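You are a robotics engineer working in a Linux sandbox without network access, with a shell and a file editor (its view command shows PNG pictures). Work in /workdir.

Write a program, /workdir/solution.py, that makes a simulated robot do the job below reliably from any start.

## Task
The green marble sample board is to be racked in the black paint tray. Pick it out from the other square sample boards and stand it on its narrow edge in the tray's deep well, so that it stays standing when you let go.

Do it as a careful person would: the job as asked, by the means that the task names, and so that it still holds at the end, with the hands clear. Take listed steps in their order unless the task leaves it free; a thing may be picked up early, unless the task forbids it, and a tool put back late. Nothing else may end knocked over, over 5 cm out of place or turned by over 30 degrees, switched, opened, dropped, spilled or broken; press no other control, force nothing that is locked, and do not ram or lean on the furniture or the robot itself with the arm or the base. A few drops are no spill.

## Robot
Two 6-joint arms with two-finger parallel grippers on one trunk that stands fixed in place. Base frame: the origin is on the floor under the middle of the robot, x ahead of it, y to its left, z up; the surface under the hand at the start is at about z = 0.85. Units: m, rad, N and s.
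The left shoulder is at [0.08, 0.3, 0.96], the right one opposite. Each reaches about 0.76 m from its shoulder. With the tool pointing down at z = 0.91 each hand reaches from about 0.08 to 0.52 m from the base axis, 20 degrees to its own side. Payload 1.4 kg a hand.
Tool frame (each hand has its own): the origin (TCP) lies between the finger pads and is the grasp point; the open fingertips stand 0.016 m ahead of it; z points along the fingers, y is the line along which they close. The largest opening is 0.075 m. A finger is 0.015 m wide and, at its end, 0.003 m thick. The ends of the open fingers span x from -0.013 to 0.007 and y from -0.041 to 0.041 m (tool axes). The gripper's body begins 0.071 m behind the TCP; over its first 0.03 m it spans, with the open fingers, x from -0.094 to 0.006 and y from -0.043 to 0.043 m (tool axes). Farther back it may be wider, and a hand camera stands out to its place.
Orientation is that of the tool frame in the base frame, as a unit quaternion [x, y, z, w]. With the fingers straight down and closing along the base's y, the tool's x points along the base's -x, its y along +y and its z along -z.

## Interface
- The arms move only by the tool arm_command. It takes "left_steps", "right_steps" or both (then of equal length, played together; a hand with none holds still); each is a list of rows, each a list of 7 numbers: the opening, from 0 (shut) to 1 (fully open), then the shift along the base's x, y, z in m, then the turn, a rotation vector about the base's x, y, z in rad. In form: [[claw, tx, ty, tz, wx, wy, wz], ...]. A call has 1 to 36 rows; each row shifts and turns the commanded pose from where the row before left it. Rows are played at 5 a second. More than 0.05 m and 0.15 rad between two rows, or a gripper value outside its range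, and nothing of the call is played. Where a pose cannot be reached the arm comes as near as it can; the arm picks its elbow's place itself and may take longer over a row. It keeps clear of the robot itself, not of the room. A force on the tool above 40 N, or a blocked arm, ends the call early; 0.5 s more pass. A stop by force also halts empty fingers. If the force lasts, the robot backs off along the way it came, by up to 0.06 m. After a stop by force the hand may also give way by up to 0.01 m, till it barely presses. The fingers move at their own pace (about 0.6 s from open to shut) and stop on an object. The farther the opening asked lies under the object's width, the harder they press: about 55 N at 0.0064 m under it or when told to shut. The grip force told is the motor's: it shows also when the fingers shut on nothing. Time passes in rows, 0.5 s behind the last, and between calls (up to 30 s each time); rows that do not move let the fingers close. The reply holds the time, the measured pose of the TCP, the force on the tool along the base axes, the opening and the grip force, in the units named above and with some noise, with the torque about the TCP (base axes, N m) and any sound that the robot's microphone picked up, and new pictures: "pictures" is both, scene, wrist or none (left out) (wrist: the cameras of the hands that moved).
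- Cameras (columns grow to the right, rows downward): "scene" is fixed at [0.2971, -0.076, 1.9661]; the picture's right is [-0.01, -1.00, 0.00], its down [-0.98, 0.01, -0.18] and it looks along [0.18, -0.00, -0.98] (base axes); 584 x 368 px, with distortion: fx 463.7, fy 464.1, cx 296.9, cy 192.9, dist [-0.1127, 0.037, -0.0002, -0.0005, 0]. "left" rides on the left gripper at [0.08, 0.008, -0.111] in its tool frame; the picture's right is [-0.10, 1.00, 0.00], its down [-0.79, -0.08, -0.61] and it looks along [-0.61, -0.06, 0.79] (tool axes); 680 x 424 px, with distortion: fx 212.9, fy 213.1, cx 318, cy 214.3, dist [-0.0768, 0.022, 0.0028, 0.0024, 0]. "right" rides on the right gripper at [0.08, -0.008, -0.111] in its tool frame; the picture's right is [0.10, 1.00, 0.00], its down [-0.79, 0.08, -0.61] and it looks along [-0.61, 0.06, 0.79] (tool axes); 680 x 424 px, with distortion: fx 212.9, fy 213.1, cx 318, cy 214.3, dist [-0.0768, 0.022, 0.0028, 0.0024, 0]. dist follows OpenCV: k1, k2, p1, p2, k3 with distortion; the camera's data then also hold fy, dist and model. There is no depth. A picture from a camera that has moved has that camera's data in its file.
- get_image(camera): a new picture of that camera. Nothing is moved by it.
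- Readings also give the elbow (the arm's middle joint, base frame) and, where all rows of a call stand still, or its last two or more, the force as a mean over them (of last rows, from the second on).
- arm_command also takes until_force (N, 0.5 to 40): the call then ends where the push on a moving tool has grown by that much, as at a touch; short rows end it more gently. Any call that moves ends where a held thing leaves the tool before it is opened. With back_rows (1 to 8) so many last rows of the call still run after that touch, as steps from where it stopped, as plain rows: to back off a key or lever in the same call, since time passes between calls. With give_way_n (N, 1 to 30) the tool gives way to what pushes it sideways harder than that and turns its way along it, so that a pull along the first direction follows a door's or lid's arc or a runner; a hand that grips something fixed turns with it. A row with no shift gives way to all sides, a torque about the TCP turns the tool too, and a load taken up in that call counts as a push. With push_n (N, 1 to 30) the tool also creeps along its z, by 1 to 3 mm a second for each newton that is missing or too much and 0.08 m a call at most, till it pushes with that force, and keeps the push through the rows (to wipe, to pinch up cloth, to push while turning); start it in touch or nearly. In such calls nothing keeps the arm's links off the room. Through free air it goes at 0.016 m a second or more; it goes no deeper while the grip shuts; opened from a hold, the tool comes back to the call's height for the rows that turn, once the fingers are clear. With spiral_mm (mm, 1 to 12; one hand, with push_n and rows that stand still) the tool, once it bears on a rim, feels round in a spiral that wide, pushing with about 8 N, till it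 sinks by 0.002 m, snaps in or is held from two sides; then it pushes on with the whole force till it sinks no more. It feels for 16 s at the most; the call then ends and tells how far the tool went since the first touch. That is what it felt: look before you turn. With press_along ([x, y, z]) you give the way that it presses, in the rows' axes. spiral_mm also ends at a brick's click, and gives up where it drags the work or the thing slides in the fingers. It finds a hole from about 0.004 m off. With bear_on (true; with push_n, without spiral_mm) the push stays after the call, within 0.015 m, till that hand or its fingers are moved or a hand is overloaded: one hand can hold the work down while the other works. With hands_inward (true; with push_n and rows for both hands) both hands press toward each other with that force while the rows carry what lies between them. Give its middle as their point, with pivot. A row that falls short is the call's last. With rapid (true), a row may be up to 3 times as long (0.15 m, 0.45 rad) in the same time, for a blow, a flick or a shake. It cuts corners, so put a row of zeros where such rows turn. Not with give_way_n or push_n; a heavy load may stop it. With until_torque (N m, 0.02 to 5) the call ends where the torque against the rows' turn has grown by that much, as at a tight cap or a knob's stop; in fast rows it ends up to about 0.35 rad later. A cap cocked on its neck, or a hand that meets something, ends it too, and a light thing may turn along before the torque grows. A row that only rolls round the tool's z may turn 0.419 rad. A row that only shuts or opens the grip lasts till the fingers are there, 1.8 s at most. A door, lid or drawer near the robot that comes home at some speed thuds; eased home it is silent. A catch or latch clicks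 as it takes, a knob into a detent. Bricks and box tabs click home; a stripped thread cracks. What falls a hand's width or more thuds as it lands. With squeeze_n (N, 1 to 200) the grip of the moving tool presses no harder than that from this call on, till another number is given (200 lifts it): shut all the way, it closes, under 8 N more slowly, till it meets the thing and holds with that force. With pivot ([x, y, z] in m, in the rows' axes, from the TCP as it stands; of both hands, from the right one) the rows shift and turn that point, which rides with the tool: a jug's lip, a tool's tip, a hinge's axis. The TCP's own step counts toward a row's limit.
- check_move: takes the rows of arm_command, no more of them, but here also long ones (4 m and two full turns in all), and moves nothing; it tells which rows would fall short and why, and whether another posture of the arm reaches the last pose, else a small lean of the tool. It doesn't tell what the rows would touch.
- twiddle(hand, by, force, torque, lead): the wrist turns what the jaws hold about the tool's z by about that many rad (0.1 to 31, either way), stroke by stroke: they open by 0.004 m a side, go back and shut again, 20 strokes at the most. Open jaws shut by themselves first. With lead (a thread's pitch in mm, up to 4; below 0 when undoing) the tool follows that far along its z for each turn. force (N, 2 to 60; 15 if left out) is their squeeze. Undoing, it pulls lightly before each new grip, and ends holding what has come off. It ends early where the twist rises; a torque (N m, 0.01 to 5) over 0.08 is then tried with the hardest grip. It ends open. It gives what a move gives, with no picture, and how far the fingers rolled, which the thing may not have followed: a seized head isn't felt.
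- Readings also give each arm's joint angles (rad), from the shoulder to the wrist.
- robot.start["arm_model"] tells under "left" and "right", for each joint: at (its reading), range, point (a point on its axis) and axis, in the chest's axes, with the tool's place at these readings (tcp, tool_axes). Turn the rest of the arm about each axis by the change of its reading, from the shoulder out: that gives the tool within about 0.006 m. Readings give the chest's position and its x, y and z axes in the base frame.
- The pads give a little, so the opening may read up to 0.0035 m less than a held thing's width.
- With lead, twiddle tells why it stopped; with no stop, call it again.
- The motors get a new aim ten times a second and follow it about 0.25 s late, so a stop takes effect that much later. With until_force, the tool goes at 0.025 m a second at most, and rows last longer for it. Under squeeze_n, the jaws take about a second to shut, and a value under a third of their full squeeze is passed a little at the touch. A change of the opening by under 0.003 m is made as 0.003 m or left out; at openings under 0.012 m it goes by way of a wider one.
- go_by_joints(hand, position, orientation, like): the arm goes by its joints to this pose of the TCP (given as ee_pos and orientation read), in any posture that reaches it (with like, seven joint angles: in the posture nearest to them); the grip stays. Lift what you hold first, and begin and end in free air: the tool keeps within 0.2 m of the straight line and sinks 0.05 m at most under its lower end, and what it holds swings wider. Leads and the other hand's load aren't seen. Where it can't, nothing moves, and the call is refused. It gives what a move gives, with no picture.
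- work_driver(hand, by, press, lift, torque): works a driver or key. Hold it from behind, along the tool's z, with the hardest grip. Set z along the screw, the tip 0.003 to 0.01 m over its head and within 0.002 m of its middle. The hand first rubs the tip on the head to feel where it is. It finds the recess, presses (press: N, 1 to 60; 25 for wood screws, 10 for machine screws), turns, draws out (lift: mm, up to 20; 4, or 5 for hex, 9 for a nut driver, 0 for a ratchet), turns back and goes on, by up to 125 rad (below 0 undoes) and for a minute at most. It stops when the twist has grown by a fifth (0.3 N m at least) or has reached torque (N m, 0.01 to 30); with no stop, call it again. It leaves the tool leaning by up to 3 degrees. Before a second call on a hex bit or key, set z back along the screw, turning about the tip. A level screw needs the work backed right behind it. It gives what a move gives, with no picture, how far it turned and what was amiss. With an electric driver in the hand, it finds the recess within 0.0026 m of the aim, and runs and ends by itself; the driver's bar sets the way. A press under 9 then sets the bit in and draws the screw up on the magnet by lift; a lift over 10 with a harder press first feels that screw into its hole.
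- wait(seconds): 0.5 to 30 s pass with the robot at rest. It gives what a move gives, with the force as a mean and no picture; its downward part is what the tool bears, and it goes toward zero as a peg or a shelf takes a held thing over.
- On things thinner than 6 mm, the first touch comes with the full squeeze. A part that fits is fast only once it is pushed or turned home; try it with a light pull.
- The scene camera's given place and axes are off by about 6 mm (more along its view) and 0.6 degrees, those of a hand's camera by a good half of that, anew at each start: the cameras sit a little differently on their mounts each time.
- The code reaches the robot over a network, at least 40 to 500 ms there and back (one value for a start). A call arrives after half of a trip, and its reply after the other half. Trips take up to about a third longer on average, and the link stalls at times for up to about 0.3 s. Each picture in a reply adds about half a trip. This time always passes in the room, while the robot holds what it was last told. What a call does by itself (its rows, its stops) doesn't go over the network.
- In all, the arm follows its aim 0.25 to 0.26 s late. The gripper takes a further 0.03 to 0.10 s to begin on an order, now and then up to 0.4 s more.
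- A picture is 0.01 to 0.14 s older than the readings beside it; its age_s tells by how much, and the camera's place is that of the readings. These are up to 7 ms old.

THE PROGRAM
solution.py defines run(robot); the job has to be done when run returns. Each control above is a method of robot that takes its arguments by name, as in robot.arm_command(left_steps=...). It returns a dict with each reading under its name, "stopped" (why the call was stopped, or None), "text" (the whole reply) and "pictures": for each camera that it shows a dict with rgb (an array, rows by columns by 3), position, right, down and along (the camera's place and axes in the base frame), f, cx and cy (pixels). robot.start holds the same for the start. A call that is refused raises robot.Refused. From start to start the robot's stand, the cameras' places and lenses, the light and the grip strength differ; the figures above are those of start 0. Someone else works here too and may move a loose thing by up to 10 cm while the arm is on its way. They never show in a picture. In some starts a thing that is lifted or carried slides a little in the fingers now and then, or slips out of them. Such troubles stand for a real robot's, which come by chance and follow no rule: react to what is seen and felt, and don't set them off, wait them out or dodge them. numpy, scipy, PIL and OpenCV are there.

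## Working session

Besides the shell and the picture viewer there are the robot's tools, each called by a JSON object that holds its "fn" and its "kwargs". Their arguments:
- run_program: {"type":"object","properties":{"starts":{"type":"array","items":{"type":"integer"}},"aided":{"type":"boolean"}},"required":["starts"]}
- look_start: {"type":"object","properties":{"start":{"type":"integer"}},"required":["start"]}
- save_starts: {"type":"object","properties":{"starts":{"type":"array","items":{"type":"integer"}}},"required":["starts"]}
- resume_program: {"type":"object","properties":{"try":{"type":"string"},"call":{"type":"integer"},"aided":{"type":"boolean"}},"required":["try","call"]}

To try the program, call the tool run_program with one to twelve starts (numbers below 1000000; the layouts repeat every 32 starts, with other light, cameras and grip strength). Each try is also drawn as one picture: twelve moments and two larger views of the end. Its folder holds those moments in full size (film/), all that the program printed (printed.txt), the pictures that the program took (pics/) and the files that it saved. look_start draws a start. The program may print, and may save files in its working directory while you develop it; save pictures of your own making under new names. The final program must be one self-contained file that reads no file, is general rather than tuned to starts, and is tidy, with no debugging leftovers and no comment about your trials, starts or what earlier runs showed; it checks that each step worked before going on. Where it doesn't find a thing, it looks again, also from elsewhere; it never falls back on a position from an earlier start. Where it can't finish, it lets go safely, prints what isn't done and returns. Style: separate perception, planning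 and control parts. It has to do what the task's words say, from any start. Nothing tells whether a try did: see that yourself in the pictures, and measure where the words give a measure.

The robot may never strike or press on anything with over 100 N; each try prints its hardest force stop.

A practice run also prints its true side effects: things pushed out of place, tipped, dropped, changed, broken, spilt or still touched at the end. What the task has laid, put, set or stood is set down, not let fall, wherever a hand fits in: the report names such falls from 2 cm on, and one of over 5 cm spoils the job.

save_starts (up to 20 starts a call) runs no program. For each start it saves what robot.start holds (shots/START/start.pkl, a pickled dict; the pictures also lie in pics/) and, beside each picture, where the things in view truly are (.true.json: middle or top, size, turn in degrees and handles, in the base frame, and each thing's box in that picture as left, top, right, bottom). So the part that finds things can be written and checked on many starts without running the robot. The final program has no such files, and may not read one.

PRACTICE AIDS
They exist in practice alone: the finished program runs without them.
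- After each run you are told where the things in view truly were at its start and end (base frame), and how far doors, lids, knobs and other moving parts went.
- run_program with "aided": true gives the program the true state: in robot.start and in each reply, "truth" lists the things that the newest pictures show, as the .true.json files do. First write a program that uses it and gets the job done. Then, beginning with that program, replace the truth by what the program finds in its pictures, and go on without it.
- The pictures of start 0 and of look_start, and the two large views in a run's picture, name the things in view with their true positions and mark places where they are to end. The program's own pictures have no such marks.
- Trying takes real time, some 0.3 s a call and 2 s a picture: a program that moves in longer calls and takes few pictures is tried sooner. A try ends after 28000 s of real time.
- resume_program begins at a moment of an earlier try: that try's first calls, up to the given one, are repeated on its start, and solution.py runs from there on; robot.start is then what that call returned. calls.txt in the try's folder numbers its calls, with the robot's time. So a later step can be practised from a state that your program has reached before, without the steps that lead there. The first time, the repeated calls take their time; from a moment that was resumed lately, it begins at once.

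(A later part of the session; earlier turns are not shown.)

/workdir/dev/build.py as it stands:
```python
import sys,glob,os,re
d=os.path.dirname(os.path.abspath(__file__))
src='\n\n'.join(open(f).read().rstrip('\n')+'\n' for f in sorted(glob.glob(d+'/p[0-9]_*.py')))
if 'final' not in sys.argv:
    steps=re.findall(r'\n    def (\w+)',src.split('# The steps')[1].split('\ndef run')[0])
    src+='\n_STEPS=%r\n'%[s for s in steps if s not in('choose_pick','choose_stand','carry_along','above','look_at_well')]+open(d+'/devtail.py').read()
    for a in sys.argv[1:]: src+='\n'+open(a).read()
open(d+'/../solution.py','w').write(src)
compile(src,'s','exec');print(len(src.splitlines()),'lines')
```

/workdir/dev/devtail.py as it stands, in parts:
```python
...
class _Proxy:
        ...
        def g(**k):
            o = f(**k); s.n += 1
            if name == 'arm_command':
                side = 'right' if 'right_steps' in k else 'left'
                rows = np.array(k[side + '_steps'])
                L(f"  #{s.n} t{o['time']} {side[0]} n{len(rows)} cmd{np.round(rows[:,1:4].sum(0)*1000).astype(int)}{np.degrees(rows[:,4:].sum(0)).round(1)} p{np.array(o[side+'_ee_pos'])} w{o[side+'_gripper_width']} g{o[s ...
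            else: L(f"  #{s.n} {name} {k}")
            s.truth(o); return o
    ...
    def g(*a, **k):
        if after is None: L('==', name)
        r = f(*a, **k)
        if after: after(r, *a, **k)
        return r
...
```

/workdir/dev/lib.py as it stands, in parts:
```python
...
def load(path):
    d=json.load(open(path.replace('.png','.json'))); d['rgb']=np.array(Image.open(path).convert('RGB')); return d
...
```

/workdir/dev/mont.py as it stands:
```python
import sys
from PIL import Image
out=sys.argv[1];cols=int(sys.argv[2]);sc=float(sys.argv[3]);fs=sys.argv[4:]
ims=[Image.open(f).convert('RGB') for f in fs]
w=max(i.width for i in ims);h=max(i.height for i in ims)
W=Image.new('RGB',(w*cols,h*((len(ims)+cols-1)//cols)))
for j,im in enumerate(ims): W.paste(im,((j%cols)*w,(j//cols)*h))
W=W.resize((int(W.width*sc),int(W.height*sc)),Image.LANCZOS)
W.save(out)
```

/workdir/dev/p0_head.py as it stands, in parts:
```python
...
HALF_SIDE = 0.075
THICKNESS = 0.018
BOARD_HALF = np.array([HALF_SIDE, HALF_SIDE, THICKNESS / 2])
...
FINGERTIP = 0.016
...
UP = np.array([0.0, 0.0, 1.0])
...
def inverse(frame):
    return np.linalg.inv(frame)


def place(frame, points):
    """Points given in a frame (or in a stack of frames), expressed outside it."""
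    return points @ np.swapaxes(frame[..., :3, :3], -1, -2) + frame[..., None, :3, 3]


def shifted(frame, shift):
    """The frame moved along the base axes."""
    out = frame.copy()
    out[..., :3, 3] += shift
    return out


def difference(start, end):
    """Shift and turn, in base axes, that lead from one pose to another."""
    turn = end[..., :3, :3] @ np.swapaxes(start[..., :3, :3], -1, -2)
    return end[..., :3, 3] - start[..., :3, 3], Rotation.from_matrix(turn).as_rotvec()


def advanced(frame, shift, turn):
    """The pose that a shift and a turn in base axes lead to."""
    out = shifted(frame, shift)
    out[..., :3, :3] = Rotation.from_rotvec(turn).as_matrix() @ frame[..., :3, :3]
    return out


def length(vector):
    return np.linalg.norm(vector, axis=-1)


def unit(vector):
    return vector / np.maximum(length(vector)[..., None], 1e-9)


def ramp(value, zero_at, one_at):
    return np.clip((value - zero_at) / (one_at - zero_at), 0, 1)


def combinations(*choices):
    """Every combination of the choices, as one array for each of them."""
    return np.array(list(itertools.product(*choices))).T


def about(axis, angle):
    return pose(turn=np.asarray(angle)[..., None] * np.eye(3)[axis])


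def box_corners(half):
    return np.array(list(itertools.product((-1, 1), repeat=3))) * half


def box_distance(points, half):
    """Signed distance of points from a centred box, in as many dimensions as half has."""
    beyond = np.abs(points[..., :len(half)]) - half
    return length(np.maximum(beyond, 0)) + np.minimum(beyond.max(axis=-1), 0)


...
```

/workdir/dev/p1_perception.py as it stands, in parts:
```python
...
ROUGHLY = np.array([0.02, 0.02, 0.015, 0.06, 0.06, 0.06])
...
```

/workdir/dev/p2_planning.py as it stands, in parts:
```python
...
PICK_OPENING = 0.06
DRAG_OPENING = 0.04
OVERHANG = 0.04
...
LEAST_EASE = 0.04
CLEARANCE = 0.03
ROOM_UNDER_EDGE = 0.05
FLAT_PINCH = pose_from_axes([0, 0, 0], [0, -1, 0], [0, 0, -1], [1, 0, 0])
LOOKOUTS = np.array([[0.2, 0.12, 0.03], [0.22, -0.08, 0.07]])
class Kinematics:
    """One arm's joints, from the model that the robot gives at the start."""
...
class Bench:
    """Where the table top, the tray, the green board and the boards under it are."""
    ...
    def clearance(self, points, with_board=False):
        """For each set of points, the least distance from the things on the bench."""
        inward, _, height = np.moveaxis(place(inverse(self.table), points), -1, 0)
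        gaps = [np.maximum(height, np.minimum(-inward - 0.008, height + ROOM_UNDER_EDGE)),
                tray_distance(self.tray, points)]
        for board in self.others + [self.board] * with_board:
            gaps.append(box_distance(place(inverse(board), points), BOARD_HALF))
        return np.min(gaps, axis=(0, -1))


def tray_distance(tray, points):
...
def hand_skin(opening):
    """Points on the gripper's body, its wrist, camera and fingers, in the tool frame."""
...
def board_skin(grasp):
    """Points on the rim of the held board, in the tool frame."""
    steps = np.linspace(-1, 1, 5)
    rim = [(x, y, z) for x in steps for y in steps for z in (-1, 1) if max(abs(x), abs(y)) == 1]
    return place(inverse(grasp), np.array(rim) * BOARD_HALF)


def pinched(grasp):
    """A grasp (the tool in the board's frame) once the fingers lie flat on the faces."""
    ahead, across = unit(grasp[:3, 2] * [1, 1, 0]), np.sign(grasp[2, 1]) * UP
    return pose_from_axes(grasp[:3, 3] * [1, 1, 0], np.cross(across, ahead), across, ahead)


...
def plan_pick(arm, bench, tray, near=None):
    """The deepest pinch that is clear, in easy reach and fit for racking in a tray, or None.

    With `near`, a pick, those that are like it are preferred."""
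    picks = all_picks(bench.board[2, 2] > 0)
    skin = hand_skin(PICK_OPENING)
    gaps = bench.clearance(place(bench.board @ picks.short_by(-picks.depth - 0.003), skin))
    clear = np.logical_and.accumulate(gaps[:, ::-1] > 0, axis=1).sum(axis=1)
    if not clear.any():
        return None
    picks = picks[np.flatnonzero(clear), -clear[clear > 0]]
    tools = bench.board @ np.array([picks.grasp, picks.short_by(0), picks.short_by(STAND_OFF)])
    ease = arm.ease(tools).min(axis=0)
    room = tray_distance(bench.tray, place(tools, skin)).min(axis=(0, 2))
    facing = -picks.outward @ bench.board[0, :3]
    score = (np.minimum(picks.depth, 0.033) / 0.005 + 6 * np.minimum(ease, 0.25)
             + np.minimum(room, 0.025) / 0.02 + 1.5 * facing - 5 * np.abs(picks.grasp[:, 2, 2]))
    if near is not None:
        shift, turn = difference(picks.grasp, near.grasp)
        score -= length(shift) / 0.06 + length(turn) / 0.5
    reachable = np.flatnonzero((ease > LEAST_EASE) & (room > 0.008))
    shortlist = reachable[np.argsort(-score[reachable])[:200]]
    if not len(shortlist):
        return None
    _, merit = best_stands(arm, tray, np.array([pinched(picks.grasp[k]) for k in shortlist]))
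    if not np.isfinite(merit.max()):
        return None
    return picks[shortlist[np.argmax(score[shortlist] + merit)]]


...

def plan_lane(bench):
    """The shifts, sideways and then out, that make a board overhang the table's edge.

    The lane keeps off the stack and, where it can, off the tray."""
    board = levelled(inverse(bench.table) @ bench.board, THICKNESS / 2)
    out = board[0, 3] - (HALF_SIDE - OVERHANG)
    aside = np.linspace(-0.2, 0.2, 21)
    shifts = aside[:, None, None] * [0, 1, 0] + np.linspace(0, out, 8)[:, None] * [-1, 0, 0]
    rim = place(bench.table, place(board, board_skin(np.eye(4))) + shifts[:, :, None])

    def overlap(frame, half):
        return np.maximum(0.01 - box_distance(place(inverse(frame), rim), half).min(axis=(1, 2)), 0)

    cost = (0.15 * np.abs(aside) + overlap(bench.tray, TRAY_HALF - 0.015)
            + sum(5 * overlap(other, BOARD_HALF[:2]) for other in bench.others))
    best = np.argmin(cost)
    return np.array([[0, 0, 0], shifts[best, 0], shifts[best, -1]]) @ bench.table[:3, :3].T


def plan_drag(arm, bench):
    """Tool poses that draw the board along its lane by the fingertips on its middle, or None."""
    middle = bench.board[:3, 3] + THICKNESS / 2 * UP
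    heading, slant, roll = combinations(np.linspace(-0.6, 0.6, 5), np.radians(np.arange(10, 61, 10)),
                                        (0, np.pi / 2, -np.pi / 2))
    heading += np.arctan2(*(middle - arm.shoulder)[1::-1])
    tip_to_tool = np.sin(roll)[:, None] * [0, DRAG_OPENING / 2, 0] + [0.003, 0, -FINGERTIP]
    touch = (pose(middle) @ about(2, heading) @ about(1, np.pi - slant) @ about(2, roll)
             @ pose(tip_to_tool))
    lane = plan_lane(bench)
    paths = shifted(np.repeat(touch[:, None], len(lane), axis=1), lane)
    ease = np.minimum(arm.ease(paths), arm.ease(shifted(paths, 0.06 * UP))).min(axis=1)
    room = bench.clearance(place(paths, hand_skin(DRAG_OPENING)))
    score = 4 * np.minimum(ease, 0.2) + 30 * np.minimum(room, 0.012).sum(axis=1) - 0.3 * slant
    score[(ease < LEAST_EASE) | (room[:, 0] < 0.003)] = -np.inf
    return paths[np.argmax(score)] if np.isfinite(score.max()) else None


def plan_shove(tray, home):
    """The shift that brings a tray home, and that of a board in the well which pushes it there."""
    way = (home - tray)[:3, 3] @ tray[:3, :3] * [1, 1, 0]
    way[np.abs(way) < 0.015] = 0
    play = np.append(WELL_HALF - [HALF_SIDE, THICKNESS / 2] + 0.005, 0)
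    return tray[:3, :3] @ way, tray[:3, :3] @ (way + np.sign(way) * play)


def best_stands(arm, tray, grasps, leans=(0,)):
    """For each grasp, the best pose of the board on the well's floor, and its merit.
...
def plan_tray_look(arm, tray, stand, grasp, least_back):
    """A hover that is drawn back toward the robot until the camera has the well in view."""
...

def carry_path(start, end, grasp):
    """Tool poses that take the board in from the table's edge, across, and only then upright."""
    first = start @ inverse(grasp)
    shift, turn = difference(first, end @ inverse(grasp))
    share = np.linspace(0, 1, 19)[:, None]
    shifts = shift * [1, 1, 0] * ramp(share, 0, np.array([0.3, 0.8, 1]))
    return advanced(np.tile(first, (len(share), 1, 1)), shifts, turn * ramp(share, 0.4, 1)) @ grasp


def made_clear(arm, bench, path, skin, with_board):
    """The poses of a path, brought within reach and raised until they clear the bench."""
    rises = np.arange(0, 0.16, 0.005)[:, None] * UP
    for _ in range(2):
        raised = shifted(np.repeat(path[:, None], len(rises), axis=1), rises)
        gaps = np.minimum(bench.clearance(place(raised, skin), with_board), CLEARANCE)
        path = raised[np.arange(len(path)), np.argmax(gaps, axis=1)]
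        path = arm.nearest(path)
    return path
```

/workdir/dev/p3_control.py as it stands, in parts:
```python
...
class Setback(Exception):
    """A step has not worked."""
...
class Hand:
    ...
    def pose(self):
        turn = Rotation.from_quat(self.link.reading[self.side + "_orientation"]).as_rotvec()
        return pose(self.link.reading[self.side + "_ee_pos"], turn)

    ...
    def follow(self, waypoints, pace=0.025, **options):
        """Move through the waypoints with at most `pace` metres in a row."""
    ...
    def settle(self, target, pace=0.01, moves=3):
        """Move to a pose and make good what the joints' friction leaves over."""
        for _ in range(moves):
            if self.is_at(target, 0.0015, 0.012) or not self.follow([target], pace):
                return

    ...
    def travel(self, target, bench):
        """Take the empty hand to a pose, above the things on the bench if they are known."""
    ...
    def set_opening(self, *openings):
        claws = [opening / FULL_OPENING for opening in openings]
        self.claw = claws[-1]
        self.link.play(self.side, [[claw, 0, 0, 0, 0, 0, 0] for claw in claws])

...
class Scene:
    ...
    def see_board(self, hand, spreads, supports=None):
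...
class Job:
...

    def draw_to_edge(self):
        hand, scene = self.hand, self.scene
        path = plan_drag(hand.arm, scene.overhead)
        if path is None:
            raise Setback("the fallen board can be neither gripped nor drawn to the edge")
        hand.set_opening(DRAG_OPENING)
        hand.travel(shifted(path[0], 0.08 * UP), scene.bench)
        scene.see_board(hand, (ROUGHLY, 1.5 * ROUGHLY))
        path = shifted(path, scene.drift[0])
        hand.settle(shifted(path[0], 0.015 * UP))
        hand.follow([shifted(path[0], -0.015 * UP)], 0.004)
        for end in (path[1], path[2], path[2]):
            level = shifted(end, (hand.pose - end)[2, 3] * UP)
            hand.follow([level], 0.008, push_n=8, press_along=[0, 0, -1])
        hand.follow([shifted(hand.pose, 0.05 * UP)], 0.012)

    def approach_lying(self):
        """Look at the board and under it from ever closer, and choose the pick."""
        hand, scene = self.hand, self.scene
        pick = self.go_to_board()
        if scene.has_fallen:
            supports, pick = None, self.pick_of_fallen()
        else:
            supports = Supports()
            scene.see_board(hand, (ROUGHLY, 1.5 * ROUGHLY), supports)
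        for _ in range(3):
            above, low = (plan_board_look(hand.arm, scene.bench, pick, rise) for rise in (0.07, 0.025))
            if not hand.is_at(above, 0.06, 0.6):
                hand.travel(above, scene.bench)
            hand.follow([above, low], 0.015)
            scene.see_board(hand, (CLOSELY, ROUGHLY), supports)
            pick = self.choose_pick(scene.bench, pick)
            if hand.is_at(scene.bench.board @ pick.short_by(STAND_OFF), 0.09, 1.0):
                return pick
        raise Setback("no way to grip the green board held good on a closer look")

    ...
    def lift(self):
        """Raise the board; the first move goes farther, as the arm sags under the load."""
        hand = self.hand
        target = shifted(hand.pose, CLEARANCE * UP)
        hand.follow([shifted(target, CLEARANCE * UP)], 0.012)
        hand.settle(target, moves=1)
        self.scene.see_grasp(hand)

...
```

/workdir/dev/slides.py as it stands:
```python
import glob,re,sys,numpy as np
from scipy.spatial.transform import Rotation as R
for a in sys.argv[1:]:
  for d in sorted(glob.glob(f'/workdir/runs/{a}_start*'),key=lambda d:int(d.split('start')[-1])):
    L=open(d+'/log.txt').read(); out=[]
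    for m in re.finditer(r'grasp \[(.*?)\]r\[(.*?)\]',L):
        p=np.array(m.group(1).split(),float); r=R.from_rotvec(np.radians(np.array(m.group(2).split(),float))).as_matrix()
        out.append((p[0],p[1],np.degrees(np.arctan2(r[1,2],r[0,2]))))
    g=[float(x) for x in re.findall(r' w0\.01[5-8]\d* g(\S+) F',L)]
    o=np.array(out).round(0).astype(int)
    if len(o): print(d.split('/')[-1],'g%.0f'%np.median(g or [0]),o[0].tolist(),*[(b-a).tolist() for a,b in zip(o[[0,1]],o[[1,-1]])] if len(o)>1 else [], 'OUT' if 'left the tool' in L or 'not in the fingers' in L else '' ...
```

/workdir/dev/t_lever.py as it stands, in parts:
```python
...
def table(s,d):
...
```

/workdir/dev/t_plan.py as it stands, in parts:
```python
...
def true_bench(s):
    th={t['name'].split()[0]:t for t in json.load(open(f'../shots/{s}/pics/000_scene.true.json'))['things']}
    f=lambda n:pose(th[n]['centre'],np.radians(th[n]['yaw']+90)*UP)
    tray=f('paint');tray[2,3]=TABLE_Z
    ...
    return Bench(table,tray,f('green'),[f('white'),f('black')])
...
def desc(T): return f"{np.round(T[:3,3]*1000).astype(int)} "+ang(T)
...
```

```bash
cd /workdir/dev; cp -r . /tmp/dev_backup_ctx4 2>/dev/null; mkdir -p old3; cp p?_*.py old3/; python3 - <<'E'
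import re
p=open('p2_planning.py').read()
# hook instead of press
a=p.index('def plan_lane(');b=p.index('def plan_shove(')
p=p[:a]+'''def plan_drag(arm, bench):
    """Tool poses that hook a fallen board from behind and draw it over the table's edge, or None."""
    board = inverse(bench.table) @ bench.board
    behind = place(board, box_corners(BOARD_HALF))[:, 0].max() + 0.015
    aside, slant = combinations((0, -0.015, 0.015, -0.03, 0.03), np.radians(np.arange(5, 41, 5)))
    tips = np.linspace([behind, board[1, 3], 0.003], [2 * HALF_SIDE - OVERHANG, board[1, 3], 0.003], 4)
    hooks = about(1, np.pi - slant) @ pose([-0.007, 0, -FINGERTIP])
    paths = bench.table @ pose(tips + aside[:, None, None] * [0, 1, 0]) @ hooks[:, None]
    ease = np.minimum(arm.ease(paths), arm.ease(shifted(paths, 0.05 * UP))).min(axis=1)
    room = bench.clearance(place(shifted(paths, 0.01 * UP), hand_skin(DRAG_OPENING))).min(axis=1)
    score = 4 * np.minimum(ease, 0.2) + 100 * np.minimum(room, 0.008) - 0.5 * slant - 5 * np.abs(aside)
    score[(ease < LEAST_EASE) | (room < 0)] = -np.inf
    return paths[np.argmax(score)] if np.isfinite(score.max()) else None


'''+p[b:]
p=p.replace('DRAG_OPENING = 0.04','DRAG_OPENING = 0.05')
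# supports are solid down to the table
p=p.replace('''        for board in self.others + [self.board] * with_board:
            gaps.append(box_distance(place(inverse(board), points), BOARD_HALF))
''','''        for board in self.others + [self.board] * with_board:
            local = place(inverse(board), points)
            local[..., 2] = np.maximum(local[..., 2] * np.sign(board[2, 2]), 0)
            gaps.append(box_distance(local, BOARD_HALF))
''')
p=p.replace('''        """For each set of points, the least distance from the things on the bench."""''','''        """For each set of points, the least distance from the things and what is under them."""''')
# pendulum path
a=p.index('def carry_path(');b=p.index('def made_clear(')
p=p[:a]+'''def carry_path(start, end, grasp):
    """Tool poses that take the board in from the table's edge, across, and only then upright.

    It tips straight toward the edge that is to be its foot, which twists the grip least."""
    first, last = start @ inverse(grasp), end @ inverse(grasp)
    head = first[:3, :3] @ last[2, :3]
    tip = unit(np.cross(head, UP)) * np.arccos(np.clip(head[2], -1, 1))
    shift, swing = difference(advanced(first, 0, tip), last)
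    share = np.linspace(0, 1, 19)[:, None]
    shifts, turned = shift * [1, 1, 0] * ramp(share, 0, np.array([0.3, 0.8, 1])), ramp(share, 0.4, 1)
    boards = advanced(np.tile(first, (len(share), 1, 1)), shifts, tip * turned)
    return advanced(boards, 0, swing * turned) @ grasp


'''+p[b:]
p=p.replace('''    rises = np.arange(0, 0.16, 0.005)[:, None] * UP''','''    rises = np.arange(0, 0.18, 0.005)[:, None] * UP''')
p=p.replace('with_board), CLEARANCE)','with_board), HEADROOM)').replace('CLEARANCE = 0.03\n','CLEARANCE = 0.03\nHEADROOM = 0.042\n')
p=p.replace('''             + np.minimum(room, 0.025) / 0.02 + 1.5 * facing - 5 * np.abs(picks.grasp[:, 2, 2]))''','''             + np.minimum(room, 0.025) / 0.02 + 1.5 * facing - 5 * np.abs(picks.grasp[:, 2, 2])
             - LEVER * length(np.cross(picks.grasp[:, :3, 3], picks.outward) * UP))''')
p=p.replace('HEADROOM = 0.042\n','HEADROOM = 0.042\nLEVER = 0\n')
open('p2_planning.py','w').write(p)
c=open('p3_control.py').read()
a=c.index('    def draw_to_edge(');b=c.index('    def approach_lying(')
c=c[:a]+'''    def draw_to_edge(self):
        hand, scene = self.hand, self.scene
        path = plan_drag(hand.arm, scene.overhead)
        if path is None:
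            raise Setback("the fallen board can be neither gripped nor drawn to the edge")
        hand.set_opening(DRAG_OPENING)
        hand.travel(shifted(path[-1], 0.08 * UP), scene.bench)
        scene.see_board(hand, (ROUGHLY, 1.5 * ROUGHLY))
        path = shifted(path, scene.drift[0])
        hand.travel(shifted(path[0], 0.05 * UP), scene.bench)
        hand.settle(shifted(path[0], 0.03 * UP), moves=2)
        for waypoint in path:
            hand.follow([waypoint], 0.008)
        hand.follow([shifted(hand.pose, 0.05 * UP + 0.01 * scene.bench.table[:3, 0])], 0.012)

'''+c[b:]
c=c.replace('''        target = shifted(hand.pose, CLEARANCE * UP)
        hand.follow([shifted(target, CLEARANCE * UP)], 0.012)''','''        target = shifted(hand.pose, HEADROOM * UP)
        hand.follow([shifted(target, CLEARANCE * UP)], 0.012)''')
open('p3_control.py','w').write(c)
E
cat > t_drag.py <<'E'
from t_plan import *
for s in (5,2,0):
    st=pickle.load(open(f'../shots/{s}/start.pkl','rb'));arm=Kinematics(st,'right');b=true_bench(s)
    for dx,dy,yaw,ty in ((0.063,-0.21,0,-0.085),(0.03,-0.19,0.5,-0.06),(0.1,-0.2,0.3,-0.06)):
        B=pose([b.board[0,3]+dx,b.board[1,3]+dy,0.859],yaw*UP)
        b2=Bench(b.table,shifted(b.tray,[0,ty,0]),B,b.others)
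        p=plan_drag(arm,b2)
        print(s,B[:2,3],None if p is None else (desc(p[0]),desc(p[-1]),arm.ease(p).round(2)))
    for LEVER in (0,40,80,150):
        globals()['LEVER']=LEVER; import lib; lib.LEVER=LEVER
        p=plan_pick(arm,b,b.tray); g=pinched(p.grasp); print('   ',LEVER,desc(p.grasp),p.depth.round(3))
        stand=best_stands(arm,b.tray,g[None])[0][0]; V=plan_tray_look(arm,b.tray,stand,g,0)
        S=shifted(b.board@pose(turn=[0,0.2,0])@g,0.03*UP)
        path=made_clear(arm,b,carry_path(S,V,g),np.vstack([hand_skin(THICKNESS),board_skin(g)]),False)
        if LEVER in(0,150): print('      ',[desc(x) for x in path[6::3]],arm.ease(path).min().round(2), b.clearance(place(path,board_skin(g))).min().round(3))
E
python3 t_drag.py
```

```text
5 [ 0.473 -0.11 ] ('[ 569 -120  870] yaw-6 pitch65', '[ 424 -105  870] yaw-6 pitch65', array([0.63, 0.79, 0.88, 0.94]))
5 [ 0.44 -0.09] ('[ 558 -102  870] yaw-6 pitch65', '[426 -89 870] yaw-6 pitch65', array([0.64, 0.77, 0.86, 0.91]))
5 [ 0.51 -0.1 ] ('[ 619 -112  870] yaw-6 pitch55', '[423 -91 870] yaw-6 pitch55', array([0.76, 0.99, 0.99, 0.96]))
    0 [-47 -54  10] yaw20 pitch14 0.035
       ['[454 -80 989] yaw20 pitch11', '[ 445 -132 1018] yaw8 pitch22', '[ 440 -177 1055] yaw-8 pitch41', '[ 440 -214 1078] yaw-13 pitch56', '[ 441 -204 1085] yaw-0 pitch63'] 0.22 0.042
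    40 [-50 -42  11] yaw20 pitch14 0.032
    80 [-59  -6  13] yaw20 pitch14 0.023
    150 [-59  -6  13] yaw20 pitch14 0.023
       ['[424 -32 982] yaw20 pitch11', '[ 429  -83 1024] yaw8 pitch22', '[ 445 -135 1067] yaw-8 pitch41', '[ 462 -189 1094] yaw-13 pitch56', '[ 476 -202 1105] yaw1 pitch61'] 0.08 0.042
2 [0.523 0.04 ] None
2 [0.49 0.06] None
2 [0.56 0.05] None
    0 [-49 -55  11] yaw30 pitch14 0.032
       ['[502  69 995] yaw31 pitch10', '[ 493   17 1019] yaw19 pitch20', '[ 488  -27 1056] yaw3 pitch36', '[ 489  -63 1079] yaw-3 pitch48', '[ 493  -52 1088] yaw1 pitch52'] 0.08 0.042
    40 [-49 -55  11] yaw30 pitch14 0.032
    80 [-56 -20  13] yaw40 pitch14 0.023
    150 [-62  -8  15] yaw40 pitch14 0.017
       ['[414 116 982] yaw41 pitch9', '[ 418   67 1026] yaw28 pitch19', '[ 437   19 1065] yaw11 pitch34', '[ 458  -36 1088] yaw1 pitch45', '[ 467  -54 1097] yaw-0 pitch50'] 0.24 0.042
0 [ 0.573 -0.11 ] ('[ 662 -150  870] yaw-6 pitch50', '[ 517 -134  870] yaw-6 pitch50', array([0.67, 1.07, 1.19, 1.02]))
0 [ 0.54 -0.09] ('[ 652 -117  870] yaw-6 pitch50', '[ 520 -103  870] yaw-6 pitch50', array([0.63, 1.02, 1.13, 1.05]))
0 [ 0.61 -0.1 ] None
    0 [-47 -56  11] yaw40 pitch14 0.032
       ['[554 -82 994] yaw41 pitch9', '[ 544 -133 1020] yaw28 pitch19', '[ 539 -175 1054] yaw11 pitch34', '[ 542 -212 1074] yaw1 pitch45', '[ 544 -204 1082] yaw-0 pitch50'] 0.47 0.042
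    40 [-49 -55  11] yaw30 pitch14 0.032
    80 [-56 -20  13] yaw40 pitch14 0.023
    150 [-61  -7  14] yaw30 pitch14 0.02
       ['[508 -33 982] yaw31 pitch10', '[ 512  -84 1025] yaw19 pitch20', '[ 528 -135 1068] yaw3 pitch36', '[ 546 -189 1095] yaw-3 pitch48', '[ 551 -204 1102] yaw0 pitch52'] 0.11 0.042
```

```bash
cd /workdir/dev; python3 - <<'E'
p=open('p2_planning.py').read()
p=p.replace('''    aside, slant = combinations((0, -0.015, 0.015, -0.03, 0.03), np.radians(np.arange(5, 41, 5)))''','''    aside, heading, slant = combinations(np.linspace(-0.03, 0.03, 5), np.linspace(-0.5, 0.5, 7),
                                         np.radians(np.arange(5, 41, 5)))''')
p=p.replace("hooks = about(1, np.pi - slant) @","hooks = about(2, heading) @ about(1, np.pi - slant) @")
p=p.replace('''    score = 4 * np.minimum(ease, 0.2) + 100 * np.minimum(room, 0.008) - 0.5 * slant - 5 * np.abs(aside)
''','''    score = (4 * np.minimum(ease, 0.2) + 100 * np.minimum(room, 0.008) - 0.5 * slant
             - 5 * np.abs(aside) - np.abs(heading))
''')
open('p2_planning.py','w').write(p)
E
python3 t_drag.py | grep -v "^ "; echo "LEVER=150" > x_lever.py; python3 build.py x_lever.py
```

```text
5 [ 0.473 -0.11 ] ('[ 569 -120  870] yaw-6 pitch65', '[ 424 -105  870] yaw-6 pitch65', array([0.63, 0.79, 0.88, 0.94]))
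5 [ 0.44 -0.09] ('[ 558 -102  870] yaw-6 pitch65', '[426 -89 870] yaw-6 pitch65', array([0.64, 0.77, 0.86, 0.91]))
5 [ 0.51 -0.1 ] ('[ 619 -112  870] yaw-6 pitch55', '[423 -91 870] yaw-6 pitch55', array([0.76, 0.99, 0.99, 0.96]))
2 [0.523 0.04 ] ('[614  14 870] yaw13 pitch50', '[468  29 870] yaw13 pitch50', array([0.33, 0.97, 1.05, 0.9 ]))
2 [0.49 0.06] ('[602  31 870] yaw13 pitch50', '[470  45 870] yaw13 pitch50', array([0.28, 0.91, 1.04, 0.9 ]))
2 [0.56 0.05] None
0 [ 0.573 -0.11 ] ('[ 662 -150  870] yaw-6 pitch50', '[ 517 -134  870] yaw-6 pitch50', array([0.67, 1.07, 1.19, 1.02]))
0 [ 0.54 -0.09] ('[ 652 -117  870] yaw-6 pitch50', '[ 520 -103  870] yaw-6 pitch50', array([0.63, 1.02, 1.13, 1.05]))
0 [ 0.61 -0.1 ] None
1525 lines
```

{"fn": "run_program", "kwargs": {"starts": [136,137,138,139,140,141,142,143,144,145,146,147], "aided": true}}

```text
start 136: the program ran to its end; ended at 82 s after 51 calls; force stops 0; side effects: none; picture: runs/020_start136/film.png
truly, at the start (base frame, m): green marble sample middle [0.41, 0.2, 0.895], turned -90.0 degrees; paint tray middle [0.5, -0.2, 0.882], turned -90.0 degrees; white marble sample middle [0.44, 0.2, 0.877], turned -75.0 degrees; black marble sample middle [0.45, 0.2, 0.859], turned -90.0 degrees; long stirring stick middle [0.67, 0.5, 0.854], turned -90.0 degrees; rough sample board middle [0.58, 0.69, 0.859], turned -90.0 degrees
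truly, at the end (base frame, m): green marble sample middle [0.503, -0.103, 0.929], turned 180.0 degrees; paint tray middle [0.5, -0.2, 0.882], turned -90.0 degrees; white marble sample middle [0.442, 0.201, 0.877], turned -76.0 degrees; black marble sample middle [0.45, 0.2, 0.859], turned -90.0 degrees; long stirring stick middle [0.67, 0.5, 0.854], turned -90.0 degrees; rough sample board middle [0.58, 0.69, 0.859], turned -90.0 degrees
Done: the green board stands on its edge in the tray's well.

start 137: the program ran to its end; ended at 251 s after 116 calls; force stops 0; side effects: none; picture: runs/020_start137/film.png
truly, at the start (base frame, m): green marble sample middle [0.46, 0.25, 0.895], turned -90.0 degrees; paint tray middle [0.55, -0.15, 0.882], turned -90.0 degrees; white marble sample middle [0.49, 0.25, 0.877], turned -75.0 degrees; black marble sample middle [0.5, 0.25, 0.859], turned -90.0 degrees
truly, at the end (base frame, m): green marble sample middle [0.428, 0.159, 0.889], turned -68.0 degrees; paint tray middle [0.55, -0.15, 0.882], turned -90.0 degrees; white marble sample middle [0.494, 0.247, 0.877], turned -71.0 degrees; black marble sample middle [0.501, 0.25, 0.859], turned -90.0 degrees
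Attempt 1: the fingers did not close on the board.
Attempt 2: the fingers did not get far enough round the board.
Attempt 3: a move was stopped in row 7 (right hand): the held thing left the tool; the commanded pose is now the measured one.
Attempt 4: the hand's camera did not find the green board.
Attempt 5: the hand's camera did not find the green board.
Attempt 6: the hand's camera did not find the green board.
Not done: the green board has not been stood in the tray's well.

start 138: the program ran to its end; ended at 84 s after 54 calls; force stops 0; side effects: none; picture: runs/020_start138/film.png
truly, at the start (base frame, m): green marble sample middle [0.46, 0.15, 0.895], turned -90.0 degrees; paint tray middle [0.55, -0.25, 0.882], turned -90.0 degrees; white marble sample middle [0.49, 0.15, 0.877], turned -75.0 degrees; black marble sample middle [0.5, 0.15, 0.859], turned -90.0 degrees; long stirring stick middle [0.72, 0.45, 0.854], turned -90.0 degrees; rough sample board middle [0.63, 0.64, 0.859], turned -90.0 degrees
truly, at the end (base frame, m): green marble sample middle [0.473, -0.153, 0.929], turned -173.0 degrees; paint tray middle [0.518, -0.247, 0.882], turned -83.0 degrees; white marble sample middle [0.5, 0.151, 0.877], turned -79.0 degrees; black marble sample middle [0.5, 0.15, 0.859], turned -90.0 degrees; rough sample board middle [0.63, 0.64, 0.859], turned -90.0 degrees
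Done: the green board stands on its edge in the tray's well.

start 139: the program ran to its end; ended at 71 s after 42 calls; force stops 0; side effects: none; picture: runs/020_start139/film.png
truly, at the start (base frame, m): green marble sample middle [0.46, 0.1, 0.895], turned -90.0 degrees; paint tray middle [0.55, -0.3, 0.882], turned -90.0 degrees; white marble sample middle [0.49, 0.1, 0.877], turned -75.0 degrees; black marble sample middle [0.5, 0.1, 0.859], turned -90.0 degrees; long stirring stick middle [0.72, 0.4, 0.854], turned -90.0 degrees; rough sample board middle [0.63, 0.59, 0.859], turned -90.0 degrees
truly, at the end (base frame, m): green marble sample middle [0.558, -0.251, 0.929], turned -180.0 degrees; paint tray middle [0.592, -0.347, 0.882], turned -90.0 degrees; white marble sample middle [0.491, 0.1, 0.877], turned -75.0 degrees; rough sample board middle [0.63, 0.59, 0.859], turned -90.0 degrees; black marble sample middle [0.5, 0.1, 0.859], turned -90.0 degrees
Done: the green board stands on its edge in the tray's well.

start 140: the program ran to its end; ended at 78 s after 42 calls; force stops 0; side effects: none; picture: runs/020_start140/film.png
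truly, at the start (base frame, m): green marble sample middle [0.41, 0.1, 0.895], turned -90.0 degrees; paint tray middle [0.5, -0.3, 0.882], turned -90.0 degrees; white marble sample middle [0.44, 0.1, 0.877], turned -75.0 degrees; black marble sample middle [0.45, 0.1, 0.859], turned -90.0 degrees; long stirring stick middle [0.67, 0.4, 0.854], turned -90.0 degrees; rough sample board middle [0.58, 0.59, 0.859], turned -90.0 degrees
truly, at the end (base frame, m): green marble sample middle [0.471, -0.2, 0.929], turned -179.0 degrees; paint tray middle [0.499, -0.3, 0.882], turned -90.0 degrees; white marble sample middle [0.44, 0.1, 0.877], turned -75.0 degrees; rough sample board middle [0.58, 0.59, 0.859], turned -90.0 degrees; black marble sample middle [0.45, 0.1, 0.859], turned -90.0 degrees; long stirring stick middle [0.67, 0.4, 0.854], turned -90.0 degrees
Done: the green board stands on its edge in the tray's well.

start 141: the program ran to its end; ended at 69 s after 43 calls; force stops 0; side effects: none; picture: runs/020_start141/film.png
truly, at the start (base frame, m): green marble sample middle [0.41, 0.15, 0.895], turned -90.0 degrees; paint tray middle [0.5, -0.25, 0.882], turned -90.0 degrees; white marble sample middle [0.44, 0.15, 0.877], turned -75.0 degrees; black marble sample middle [0.45, 0.15, 0.859], turned -90.0 degrees; long stirring stick middle [0.67, 0.45, 0.854], turned -90.0 degrees; rough sample board middle [0.58, 0.64, 0.859], turned -90.0 degrees
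truly, at the end (base frame, m): green marble sample middle [0.5, -0.155, 0.929], turned 180.0 degrees; paint tray middle [0.5, -0.25, 0.882], turned -90.0 degrees; white marble sample middle [0.442, 0.15, 0.877], turned -75.0 degrees; black marble sample middle [0.45, 0.15, 0.859], turned -90.0 degrees; rough sample board middle [0.58, 0.64, 0.859], turned -90.0 degrees; long stirring stick middle [0.67, 0.45, 0.854], turned -90.0 degrees
Done: the green board stands on its edge in the tray's well.

start 142: the program ran to its end; ended at 119 s after 73 calls; force stops 0; side effects: none; picture: runs/020_start142/film.png
truly, at the start (base frame, m): green marble sample middle [0.46, 0.25, 0.895], turned -90.0 degrees; paint tray middle [0.55, -0.15, 0.882], turned -90.0 degrees; white marble sample middle [0.49, 0.25, 0.877], turned -75.0 degrees; black marble sample middle [0.5, 0.25, 0.859], turned -90.0 degrees
truly, at the end (base frame, m): green marble sample middle [0.504, -0.093, 0.879], turned 173.0 degrees; paint tray middle [0.546, -0.152, 0.882], turned -90.0 degrees; white marble sample middle [0.49, 0.25, 0.877], turned -75.0 degrees; black marble sample middle [0.5, 0.25, 0.859], turned -90.0 degrees
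Attempt 1: the tray is not where it was last seen.
Attempt 2: a move was stopped in row 4 (right hand): the held thing left the tool; the commanded pose is now the measured one.
Attempt 3: no edge of the green board can be gripped.
Attempt 4: no edge of the green board can be gripped.
Attempt 5: no edge of the green board can be gripped.
Attempt 6: no edge of the green board can be gripped.
Not done: the green board has not been stood in the tray's well.

start 143: the program ran to its end; ended at 131 s after 65 calls; force stops 0; side effects: none; picture: runs/020_start143/film.png
truly, at the start (base frame, m): green marble sample middle [0.46, 0.15, 0.895], turned -90.0 degrees; paint tray middle [0.55, -0.25, 0.882], turned -90.0 degrees; white marble sample middle [0.49, 0.15, 0.877], turned -75.0 degrees; black marble sample middle [0.5, 0.15, 0.859], turned -90.0 degrees; long stirring stick middle [0.72, 0.45, 0.854], turned -90.0 degrees; rough sample board middle [0.63, 0.64, 0.859], turned -90.0 degrees
truly, at the end (base frame, m): green marble sample middle [0.548, -0.155, 0.929], turned -180.0 degrees; paint tray middle [0.55, -0.25, 0.882], turned -90.0 degrees; white marble sample middle [0.509, 0.153, 0.877], turned -78.0 degrees; black marble sample middle [0.501, 0.15, 0.859], turned -90.0 degrees; rough sample board middle [0.63, 0.64, 0.859], turned -90.0 degrees
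Attempt 1: the fingers did not close on the board.
Done: the green board stands on its edge in the tray's well.

start 144: the program ran to its end; ended at 82 s after 55 calls; force stops 0; side effects: none; picture: runs/020_start144/film.png
truly, at the start (base frame, m): green marble sample middle [0.46, 0.1, 0.895], turned -90.0 degrees; paint tray middle [0.55, -0.3, 0.882], turned -90.0 degrees; white marble sample middle [0.49, 0.1, 0.877], turned -75.0 degrees; black marble sample middle [0.5, 0.1, 0.859], turned -90.0 degrees; long stirring stick middle [0.72, 0.4, 0.854], turned -90.0 degrees; rough sample board middle [0.63, 0.59, 0.859], turned -90.0 degrees
truly, at the end (base frame, m): green marble sample middle [0.553, -0.201, 0.929], turned -180.0 degrees; paint tray middle [0.551, -0.3, 0.882], turned -90.0 degrees; white marble sample middle [0.49, 0.1, 0.877], turned -75.0 degrees; black marble sample middle [0.5, 0.1, 0.859], turned -90.0 degrees; rough sample board middle [0.63, 0.59, 0.859], turned -90.0 degrees
Done: the green board stands on its edge in the tray's well.

start 145: the program ran to its end; ended at 71 s after 44 calls; force stops 0; side effects: none; picture: runs/020_start145/film.png
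truly, at the start (base frame, m): green marble sample middle [0.41, 0.1, 0.895], turned -90.0 degrees; paint tray middle [0.5, -0.3, 0.882], turned -90.0 degrees; white marble sample middle [0.44, 0.1, 0.877], turned -75.0 degrees; black marble sample middle [0.45, 0.1, 0.859], turned -90.0 degrees; long stirring stick middle [0.67, 0.4, 0.854], turned -90.0 degrees; rough sample board middle [0.58, 0.59, 0.859], turned -90.0 degrees
truly, at the end (base frame, m): green marble sample middle [0.502, -0.204, 0.929], turned -180.0 degrees; paint tray middle [0.5, -0.3, 0.882], turned -90.0 degrees; white marble sample middle [0.44, 0.1, 0.877], turned -75.0 degrees; rough sample board middle [0.58, 0.59, 0.859], turned -90.0 degrees; black marble sample middle [0.45, 0.1, 0.859], turned -90.0 degrees; long stirring stick middle [0.67, 0.4, 0.854], turned -90.0 degrees
Done: the green board stands on its edge in the tray's well.

start 146: the program ran to its end; ended at 68 s after 43 calls; force stops 0; side effects: none; picture: runs/020_start146/film.png
truly, at the start (base frame, m): green marble sample middle [0.41, 0.15, 0.895], turned -90.0 degrees; paint tray middle [0.5, -0.25, 0.882], turned -90.0 degrees; white marble sample middle [0.44, 0.15, 0.877], turned -75.0 degrees; black marble sample middle [0.45, 0.15, 0.859], turned -90.0 degrees; long stirring stick middle [0.67, 0.45, 0.854], turned -90.0 degrees; rough sample board middle [0.58, 0.64, 0.859], turned -90.0 degrees
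truly, at the end (base frame, m): green marble sample middle [0.466, -0.154, 0.929], turned -180.0 degrees; paint tray middle [0.5, -0.25, 0.882], turned -90.0 degrees; white marble sample middle [0.443, 0.151, 0.877], turned -76.0 degrees; black marble sample middle [0.45, 0.15, 0.859], turned -90.0 degrees; rough sample board middle [0.58, 0.64, 0.859], turned -90.0 degrees; long stirring stick middle [0.67, 0.45, 0.854], turned -90.0 degrees
Done: the green board stands on its edge in the tray's well.

start 147: the program ran to its end; ended at 70 s after 42 calls; force stops 0; side effects: none; picture: runs/020_start147/film.png
truly, at the start (base frame, m): green marble sample middle [0.46, 0.15, 0.895], turned -90.0 degrees; paint tray middle [0.55, -0.25, 0.882], turned -90.0 degrees; white marble sample middle [0.49, 0.15, 0.877], turned -75.0 degrees; black marble sample middle [0.5, 0.15, 0.859], turned -90.0 degrees; long stirring stick middle [0.72, 0.45, 0.854], turned -90.0 degrees; rough sample board middle [0.63, 0.64, 0.859], turned -90.0 degrees
truly, at the end (base frame, m): green marble sample middle [0.547, -0.156, 0.929], turned -180.0 degrees; paint tray middle [0.55, -0.25, 0.882], turned -90.0 degrees; white marble sample middle [0.492, 0.151, 0.877], turned -75.0 degrees; black marble sample middle [0.5, 0.15, 0.859], turned -90.0 degrees; rough sample board middle [0.63, 0.64, 0.859], turned -90.0 degrees
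Done: the green board stands on its edge in the tray's well.
```

```bash
cd /workdir; python3 dev/slides.py 020; python3 dev/summ.py 020 | cut -c1-330 | sed 's/right hand out of reach, app/OOR/g'
```

```text
020_start136 g58 [-72, 3, 36] [5, -15, 5] [-3, -1, -2] 
020_start137 g54 [-74, -17, 27] OUT
020_start138 g57 [-65, -9, 38] [-2, 1, 3] [-12, -30, -4] 
020_start139 g56 [-61, -6, 30] [-7, 0, -2] [-2, 0, 0] 
020_start140 g60 [-73, -28, 37] [5, 9, 2] [-6, -9, -2] 
020_start141 g59 [-66, -8, 30] [0, 0, 0] [0, 0, 0] 
020_start142 g60 [-76, -7, 40] [-8, -4, -1] [-5, 1, 2] OUT
020_start143 g54 [-68, -13, 33] [-2, 0, -1] [2, -1, 0] 
020_start144 g51 [-67, -9, 40] [-5, 0, -1] [-6, -1, 1] 
020_start145 g54 [-65, -8, 31] [1, -1, -2] [0, 0, 1] 
020_start146 g55 [-71, -6, 25] [-6, 0, -1] [0, 0, 0] 
020_start147 g50 [-64, -7, 30] [-1, -2, -1] [-1, 1, 1] 
020_start136 tips [[-47,10,39],[-59,0,-19]] depth [13, 18, 18, 9, 14, 18, 15] minshare 0.45 go_to_board#8:OOR go_to_board#11:OOR
020_start137 tips [[-48,-5,41],[-60,-12,-18]] depth [13] minshare 0.24 go_to_board#11:OOR grip#21:!! setback the fingers did not close on the board grip#51:!! setback the fingers did not get far enough round the board carry#77:stopped in row 7 (right hand carry#77:!! setback a move was stopped in row 7 (
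020_start138 tips [[-45,17,34],[-57,7,-24]] depth [20, 18, 1, 3, 3, 5, 6, 7] minshare 0.42
020_start139 tips [[-39,10,39],[-52,4,-19]] depth [26, 19, 16, 17, 17] minshare 0.79 go_to_board#7:paint moved [42, -47, 0] yaw-90.0 enter_well#30:OOR
020_start140 tips [[-47,9,39],[-59,0,-19]] depth [13, 17, 7, 9, 12] minshare 0.51
020_start141 tips [[-43,8,40],[-56,0,-19]] depth [21, 21, 22, 21, 21] minshare 0.78
020_start142 tips [[-55,12,45],[-66,4,-13]] depth [9, 1, -2, -3] minshare 0.21 carry#35:OOR carry#39:OOR carry#41:!! setback the tray is not where it was last seen enter_well#48:OOR enter_well#50:stopped in row 4 (right hand enter_well#50:!! setback a mov
020_start143 tips [[-46,5,39],[-58,-3,-20]] depth [19, 17, 18, 19, 19] minshare 0.25 grip#21:white moved [5, 4, 11] yaw-77.0 grip#21:!! setback the fingers did not close on the board withdraw#22:green moved [-1, -4, -13] yaw-90.0 carry#49:OOR
020_start144 tips [[-49,9,39],[-60,0,-19]] depth [17, 13, 7, 7, 7, 7] minshare 0.87
020_start145 tips [[-41,8,40],[-54,0,-18]] depth [22, 23, 23, 23, 23, 23] minshare 0.83
020_start146 tips [[-41,8,38],[-54,0,-20]] depth [16, 11, 10, 10, 11] minshare 0.8
020_start147 tips [[-41,7,39],[-54,1,-19]] depth [23, 22, 21, 21, 21] minshare 0.92
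```

```bash
cd /workdir; sed -n '/#77 /,$p' runs/020_start137/log.txt | head -64 | cut -c1-170 | grep -v "^==" ; ls runs/020_start137/pics/*png | tail -12 | xargs -n1 basename | tr '\n' ' '
```

```text
  #77 t154.3 r n7 cmd[ -41 -123   20][0. 0. 0.] p[0.3863 0.1048 1.0019] w0.0 g40.9 F[1.2, 0.3, 0.6] stopped in row 7 (right hand): the held thing left the tool; the comma
      T green [0.428, 0.159, 0.889] -68.0 24 [0.848, 0.93]
      T white [0.494, 0.247, 0.877] -71.0 0 [0.868, 0.886]
!! setback a move was stopped in row 7 (right hand): the held thing left the tool; the commanded pose is now the measured one
  #78 t156.4 r n8 cmd[-72 -51  16][0. 0. 0.] p[0.3169 0.0566 1.0174] w0.0 g40.8 F[1.5, 3.0, -1.7] 
  #79 t157.8 l n4 cmd[-1  0  0][ 0. -0. -0.] p[0.2805 0.4207 0.9901] w0.075 g0.0 F[1.0, 0.2, -0.7] 
  #80 t164.7 r n31 cmd[ -37 -476  -27][  24.7   72.8 -111.4] p[ 0.2778 -0.4211  0.9923] w0.0 g40.7 F[-1.3, 1.3, -0.9] 
  #81 get_image {'camera': 'scene'}
    scene tray [ 545 -147  850]r[0.  0.  0.2]
    fit board s0.008 share0.28 n35 e2 moved[-3  0  2]r[ 0.  -0.4 -0.1]
    fit board s0.008 share0.24 n30 e2 moved[-3  0 -2]r[-0.   0.6  0. ]
    scene standing None
    scene board [424 161 895]r[ 0.   0.  22.8]
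    racked False [-120  309   45] [ 0.  0. 90.]
  #82 t167.1 r n1 cmd[0 0 0][0. 0. 0.] p[ 0.278  -0.4208  0.9926] w0.0603 g0.1 F[-1.2, 0.7, -0.5] 
    pick ('[-40  14   8]r[-59.7 103.4 -80.8]', np.float64(0.044))
  #83 t177.2 r n35 cmd[ 17 543   0][-42.6 -38.   86.8] p[0.294  0.1196 0.9947] w0.0603 g0.1 F[0.3, -6.5, -1.0] 
  #84 get_image {'camera': 'scene'}
    scene tray [ 545 -147  850]r[0.  0.  0.2]
    scene board [424 161 895]r[ 0.   0.  22.6]
  #85 get_image {'camera': 'right'}
    fit board s0.02 share0.93 n109 e6 moved[-10  -5   5]r[ -2.9 -25.7  -0.7]
    fit board s0.02 share0.92 n108 e7 moved[-9 -5 41]r[ -2.9 -26.   -0.6]
    fit board s0.02 share0.91 n107 e7 moved[-7 -2 17]r[-14.9 -19.4   2.6]
    fit board s0.02 share0.92 n108 e6 moved[-12  -2  15]r[-14.8 -33.2   1.9]
    fit board s0.02 share0.65 n78 e4 moved[  7 -13   4]r[ -5.8 -32.6  -4.6]
    fit board s0.02 share0.93 n109 e6 moved[-12  -8  13]r[  9.3 -32.2  -3.8]
    fit board s0.02 share0.93 n109 e7 moved[-7 -8 15]r[  9.  -18.2  -3.2]
    fit board s0.02 share0.92 n109 e7 moved[-3 -5 23]r[ -3.  -12.2  -0. ]
  #86 get_image {'camera': 'scene'}
    fit board s0.016 share0.93 n89 e4 moved[8 4 0]r[-0.   0.  -0.6]
    board [434 147 892]r[  4.  -23.3  20.4] tips [[-57, 13, 160], [-99, 25, 117]] sup ['[ 74  59 -56]r[ 1.7 25.8 -3.5]', '[ 75  62 -76]r[ -2.   25.9 -19.6]']
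    pick ('[-57  44   9]r[-68.5 118.6 -65.8]', np.float64(0.016999999999999973))
  #87 t181.4 r n1 cmd[0 0 0][0. 0. 0.] p[0.2939 0.1198 0.9947] w0.0502 g0.0 F[-0.7, -1.2, 1.3] 
  #88 t184.6 r n13 cmd[183   1 -45][ 66.   28.4 -30.6] p[0.4782 0.1187 0.9368] w0.0502 g0.1 F[-6.6, -7.5, -3.6] 
  #89 get_image {'camera': 'right'}
    fit board s0.02 share0.98 n53 e3 moved[-5  7 -4]r[-0.   1.  -1.3]
    fit board s0.03 share0.98 n53 e3 moved[-5  7 -4]r[-0.   1.  -1.3]
!! setback the hand's camera did not find the green board
  #90 t187.2 r n8 cmd[-52 -20  70][0. 0. 0.] p[0.4295 0.103  1.0076] w0.0502 g0.1 F[3.1, 3.9, -0.1] 
  #91 t188.7 l n4 cmd[ 0 -1  0][ 0.  -0.1 -0.1] p[0.2803 0.4201 0.9899] w0.075 g0.0 F[1.2, 0.8, 1.4] 
  #92 t195.7 r n32 cmd[-150 -523  -19][ -6.8  35.8 -27.1] p[ 0.2784 -0.4203  0.9977] w0.0502 g0.0 F[0.0, 0.1, -0.7] 
  #93 get_image {'camera': 'scene'}
    scene tray [ 545 -147  850]r[0.  0.  0.2]
    fit board s0.008 share0.29 n37 e2 moved[-3  0  2]r[ 0.  -0.6 -0.1]
    fit board s0.008 share0.24 n30 e2 moved[-3  0 -2]r[-0.   0.6  0. ]
    scene standing None
    scene board [424 161 895]r[ 0.   0.  22.7]
    racked False [-120  309   45] [ 0.  0. 90.]
  #94 t197.6 r n1 cmd[0 0 0][0. 0. 0.] p[ 0.2782 -0.4201  0.9975] w0.0603 g0.0 F[2.2, 0.3, 0.6] 
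    pick ('[-40  14   8]r[-59.7 103.4 -80.8]', np.float64(0.044))
  #95 t207.0 r n34 cmd[ 17 542  -4][-43.1 -37.2  86.8] p[0.2942 0.1247 0.9937] w0.0603 g0.0 F[-0.7, 8.0, 1.9] 
  #96 get_image {'camera': 'scene'}
    scene tray [ 545 -147  850]r[0.  0.  0.2]
106_right.png 111_scene.png 115_scene.png 116_right.png 117_scene.png 120_right.png 125_scene.png 128_scene.png 129_right.png 130_scene.png 133_right.png 136_scene.png 
```

```bash
cd /workdir; ls runs/020_start137/pics/*png | xargs -n1 basename | tail -22 | head -11 | tr '\n' ' '; P=runs/020_start137/pics; python3 dev/mont.py /tmp/m.png 2 0.8 $P/111_scene.png $P/116_right.png $P/120_right.png runs/020_start137/film/07*.png
```

```text
076_right.png 079_right.png 082_right.png 085_right.png 090_right.png 091_scene.png 097_scene.png 101_scene.png 102_right.png 103_scene.png 106_right.png 
```

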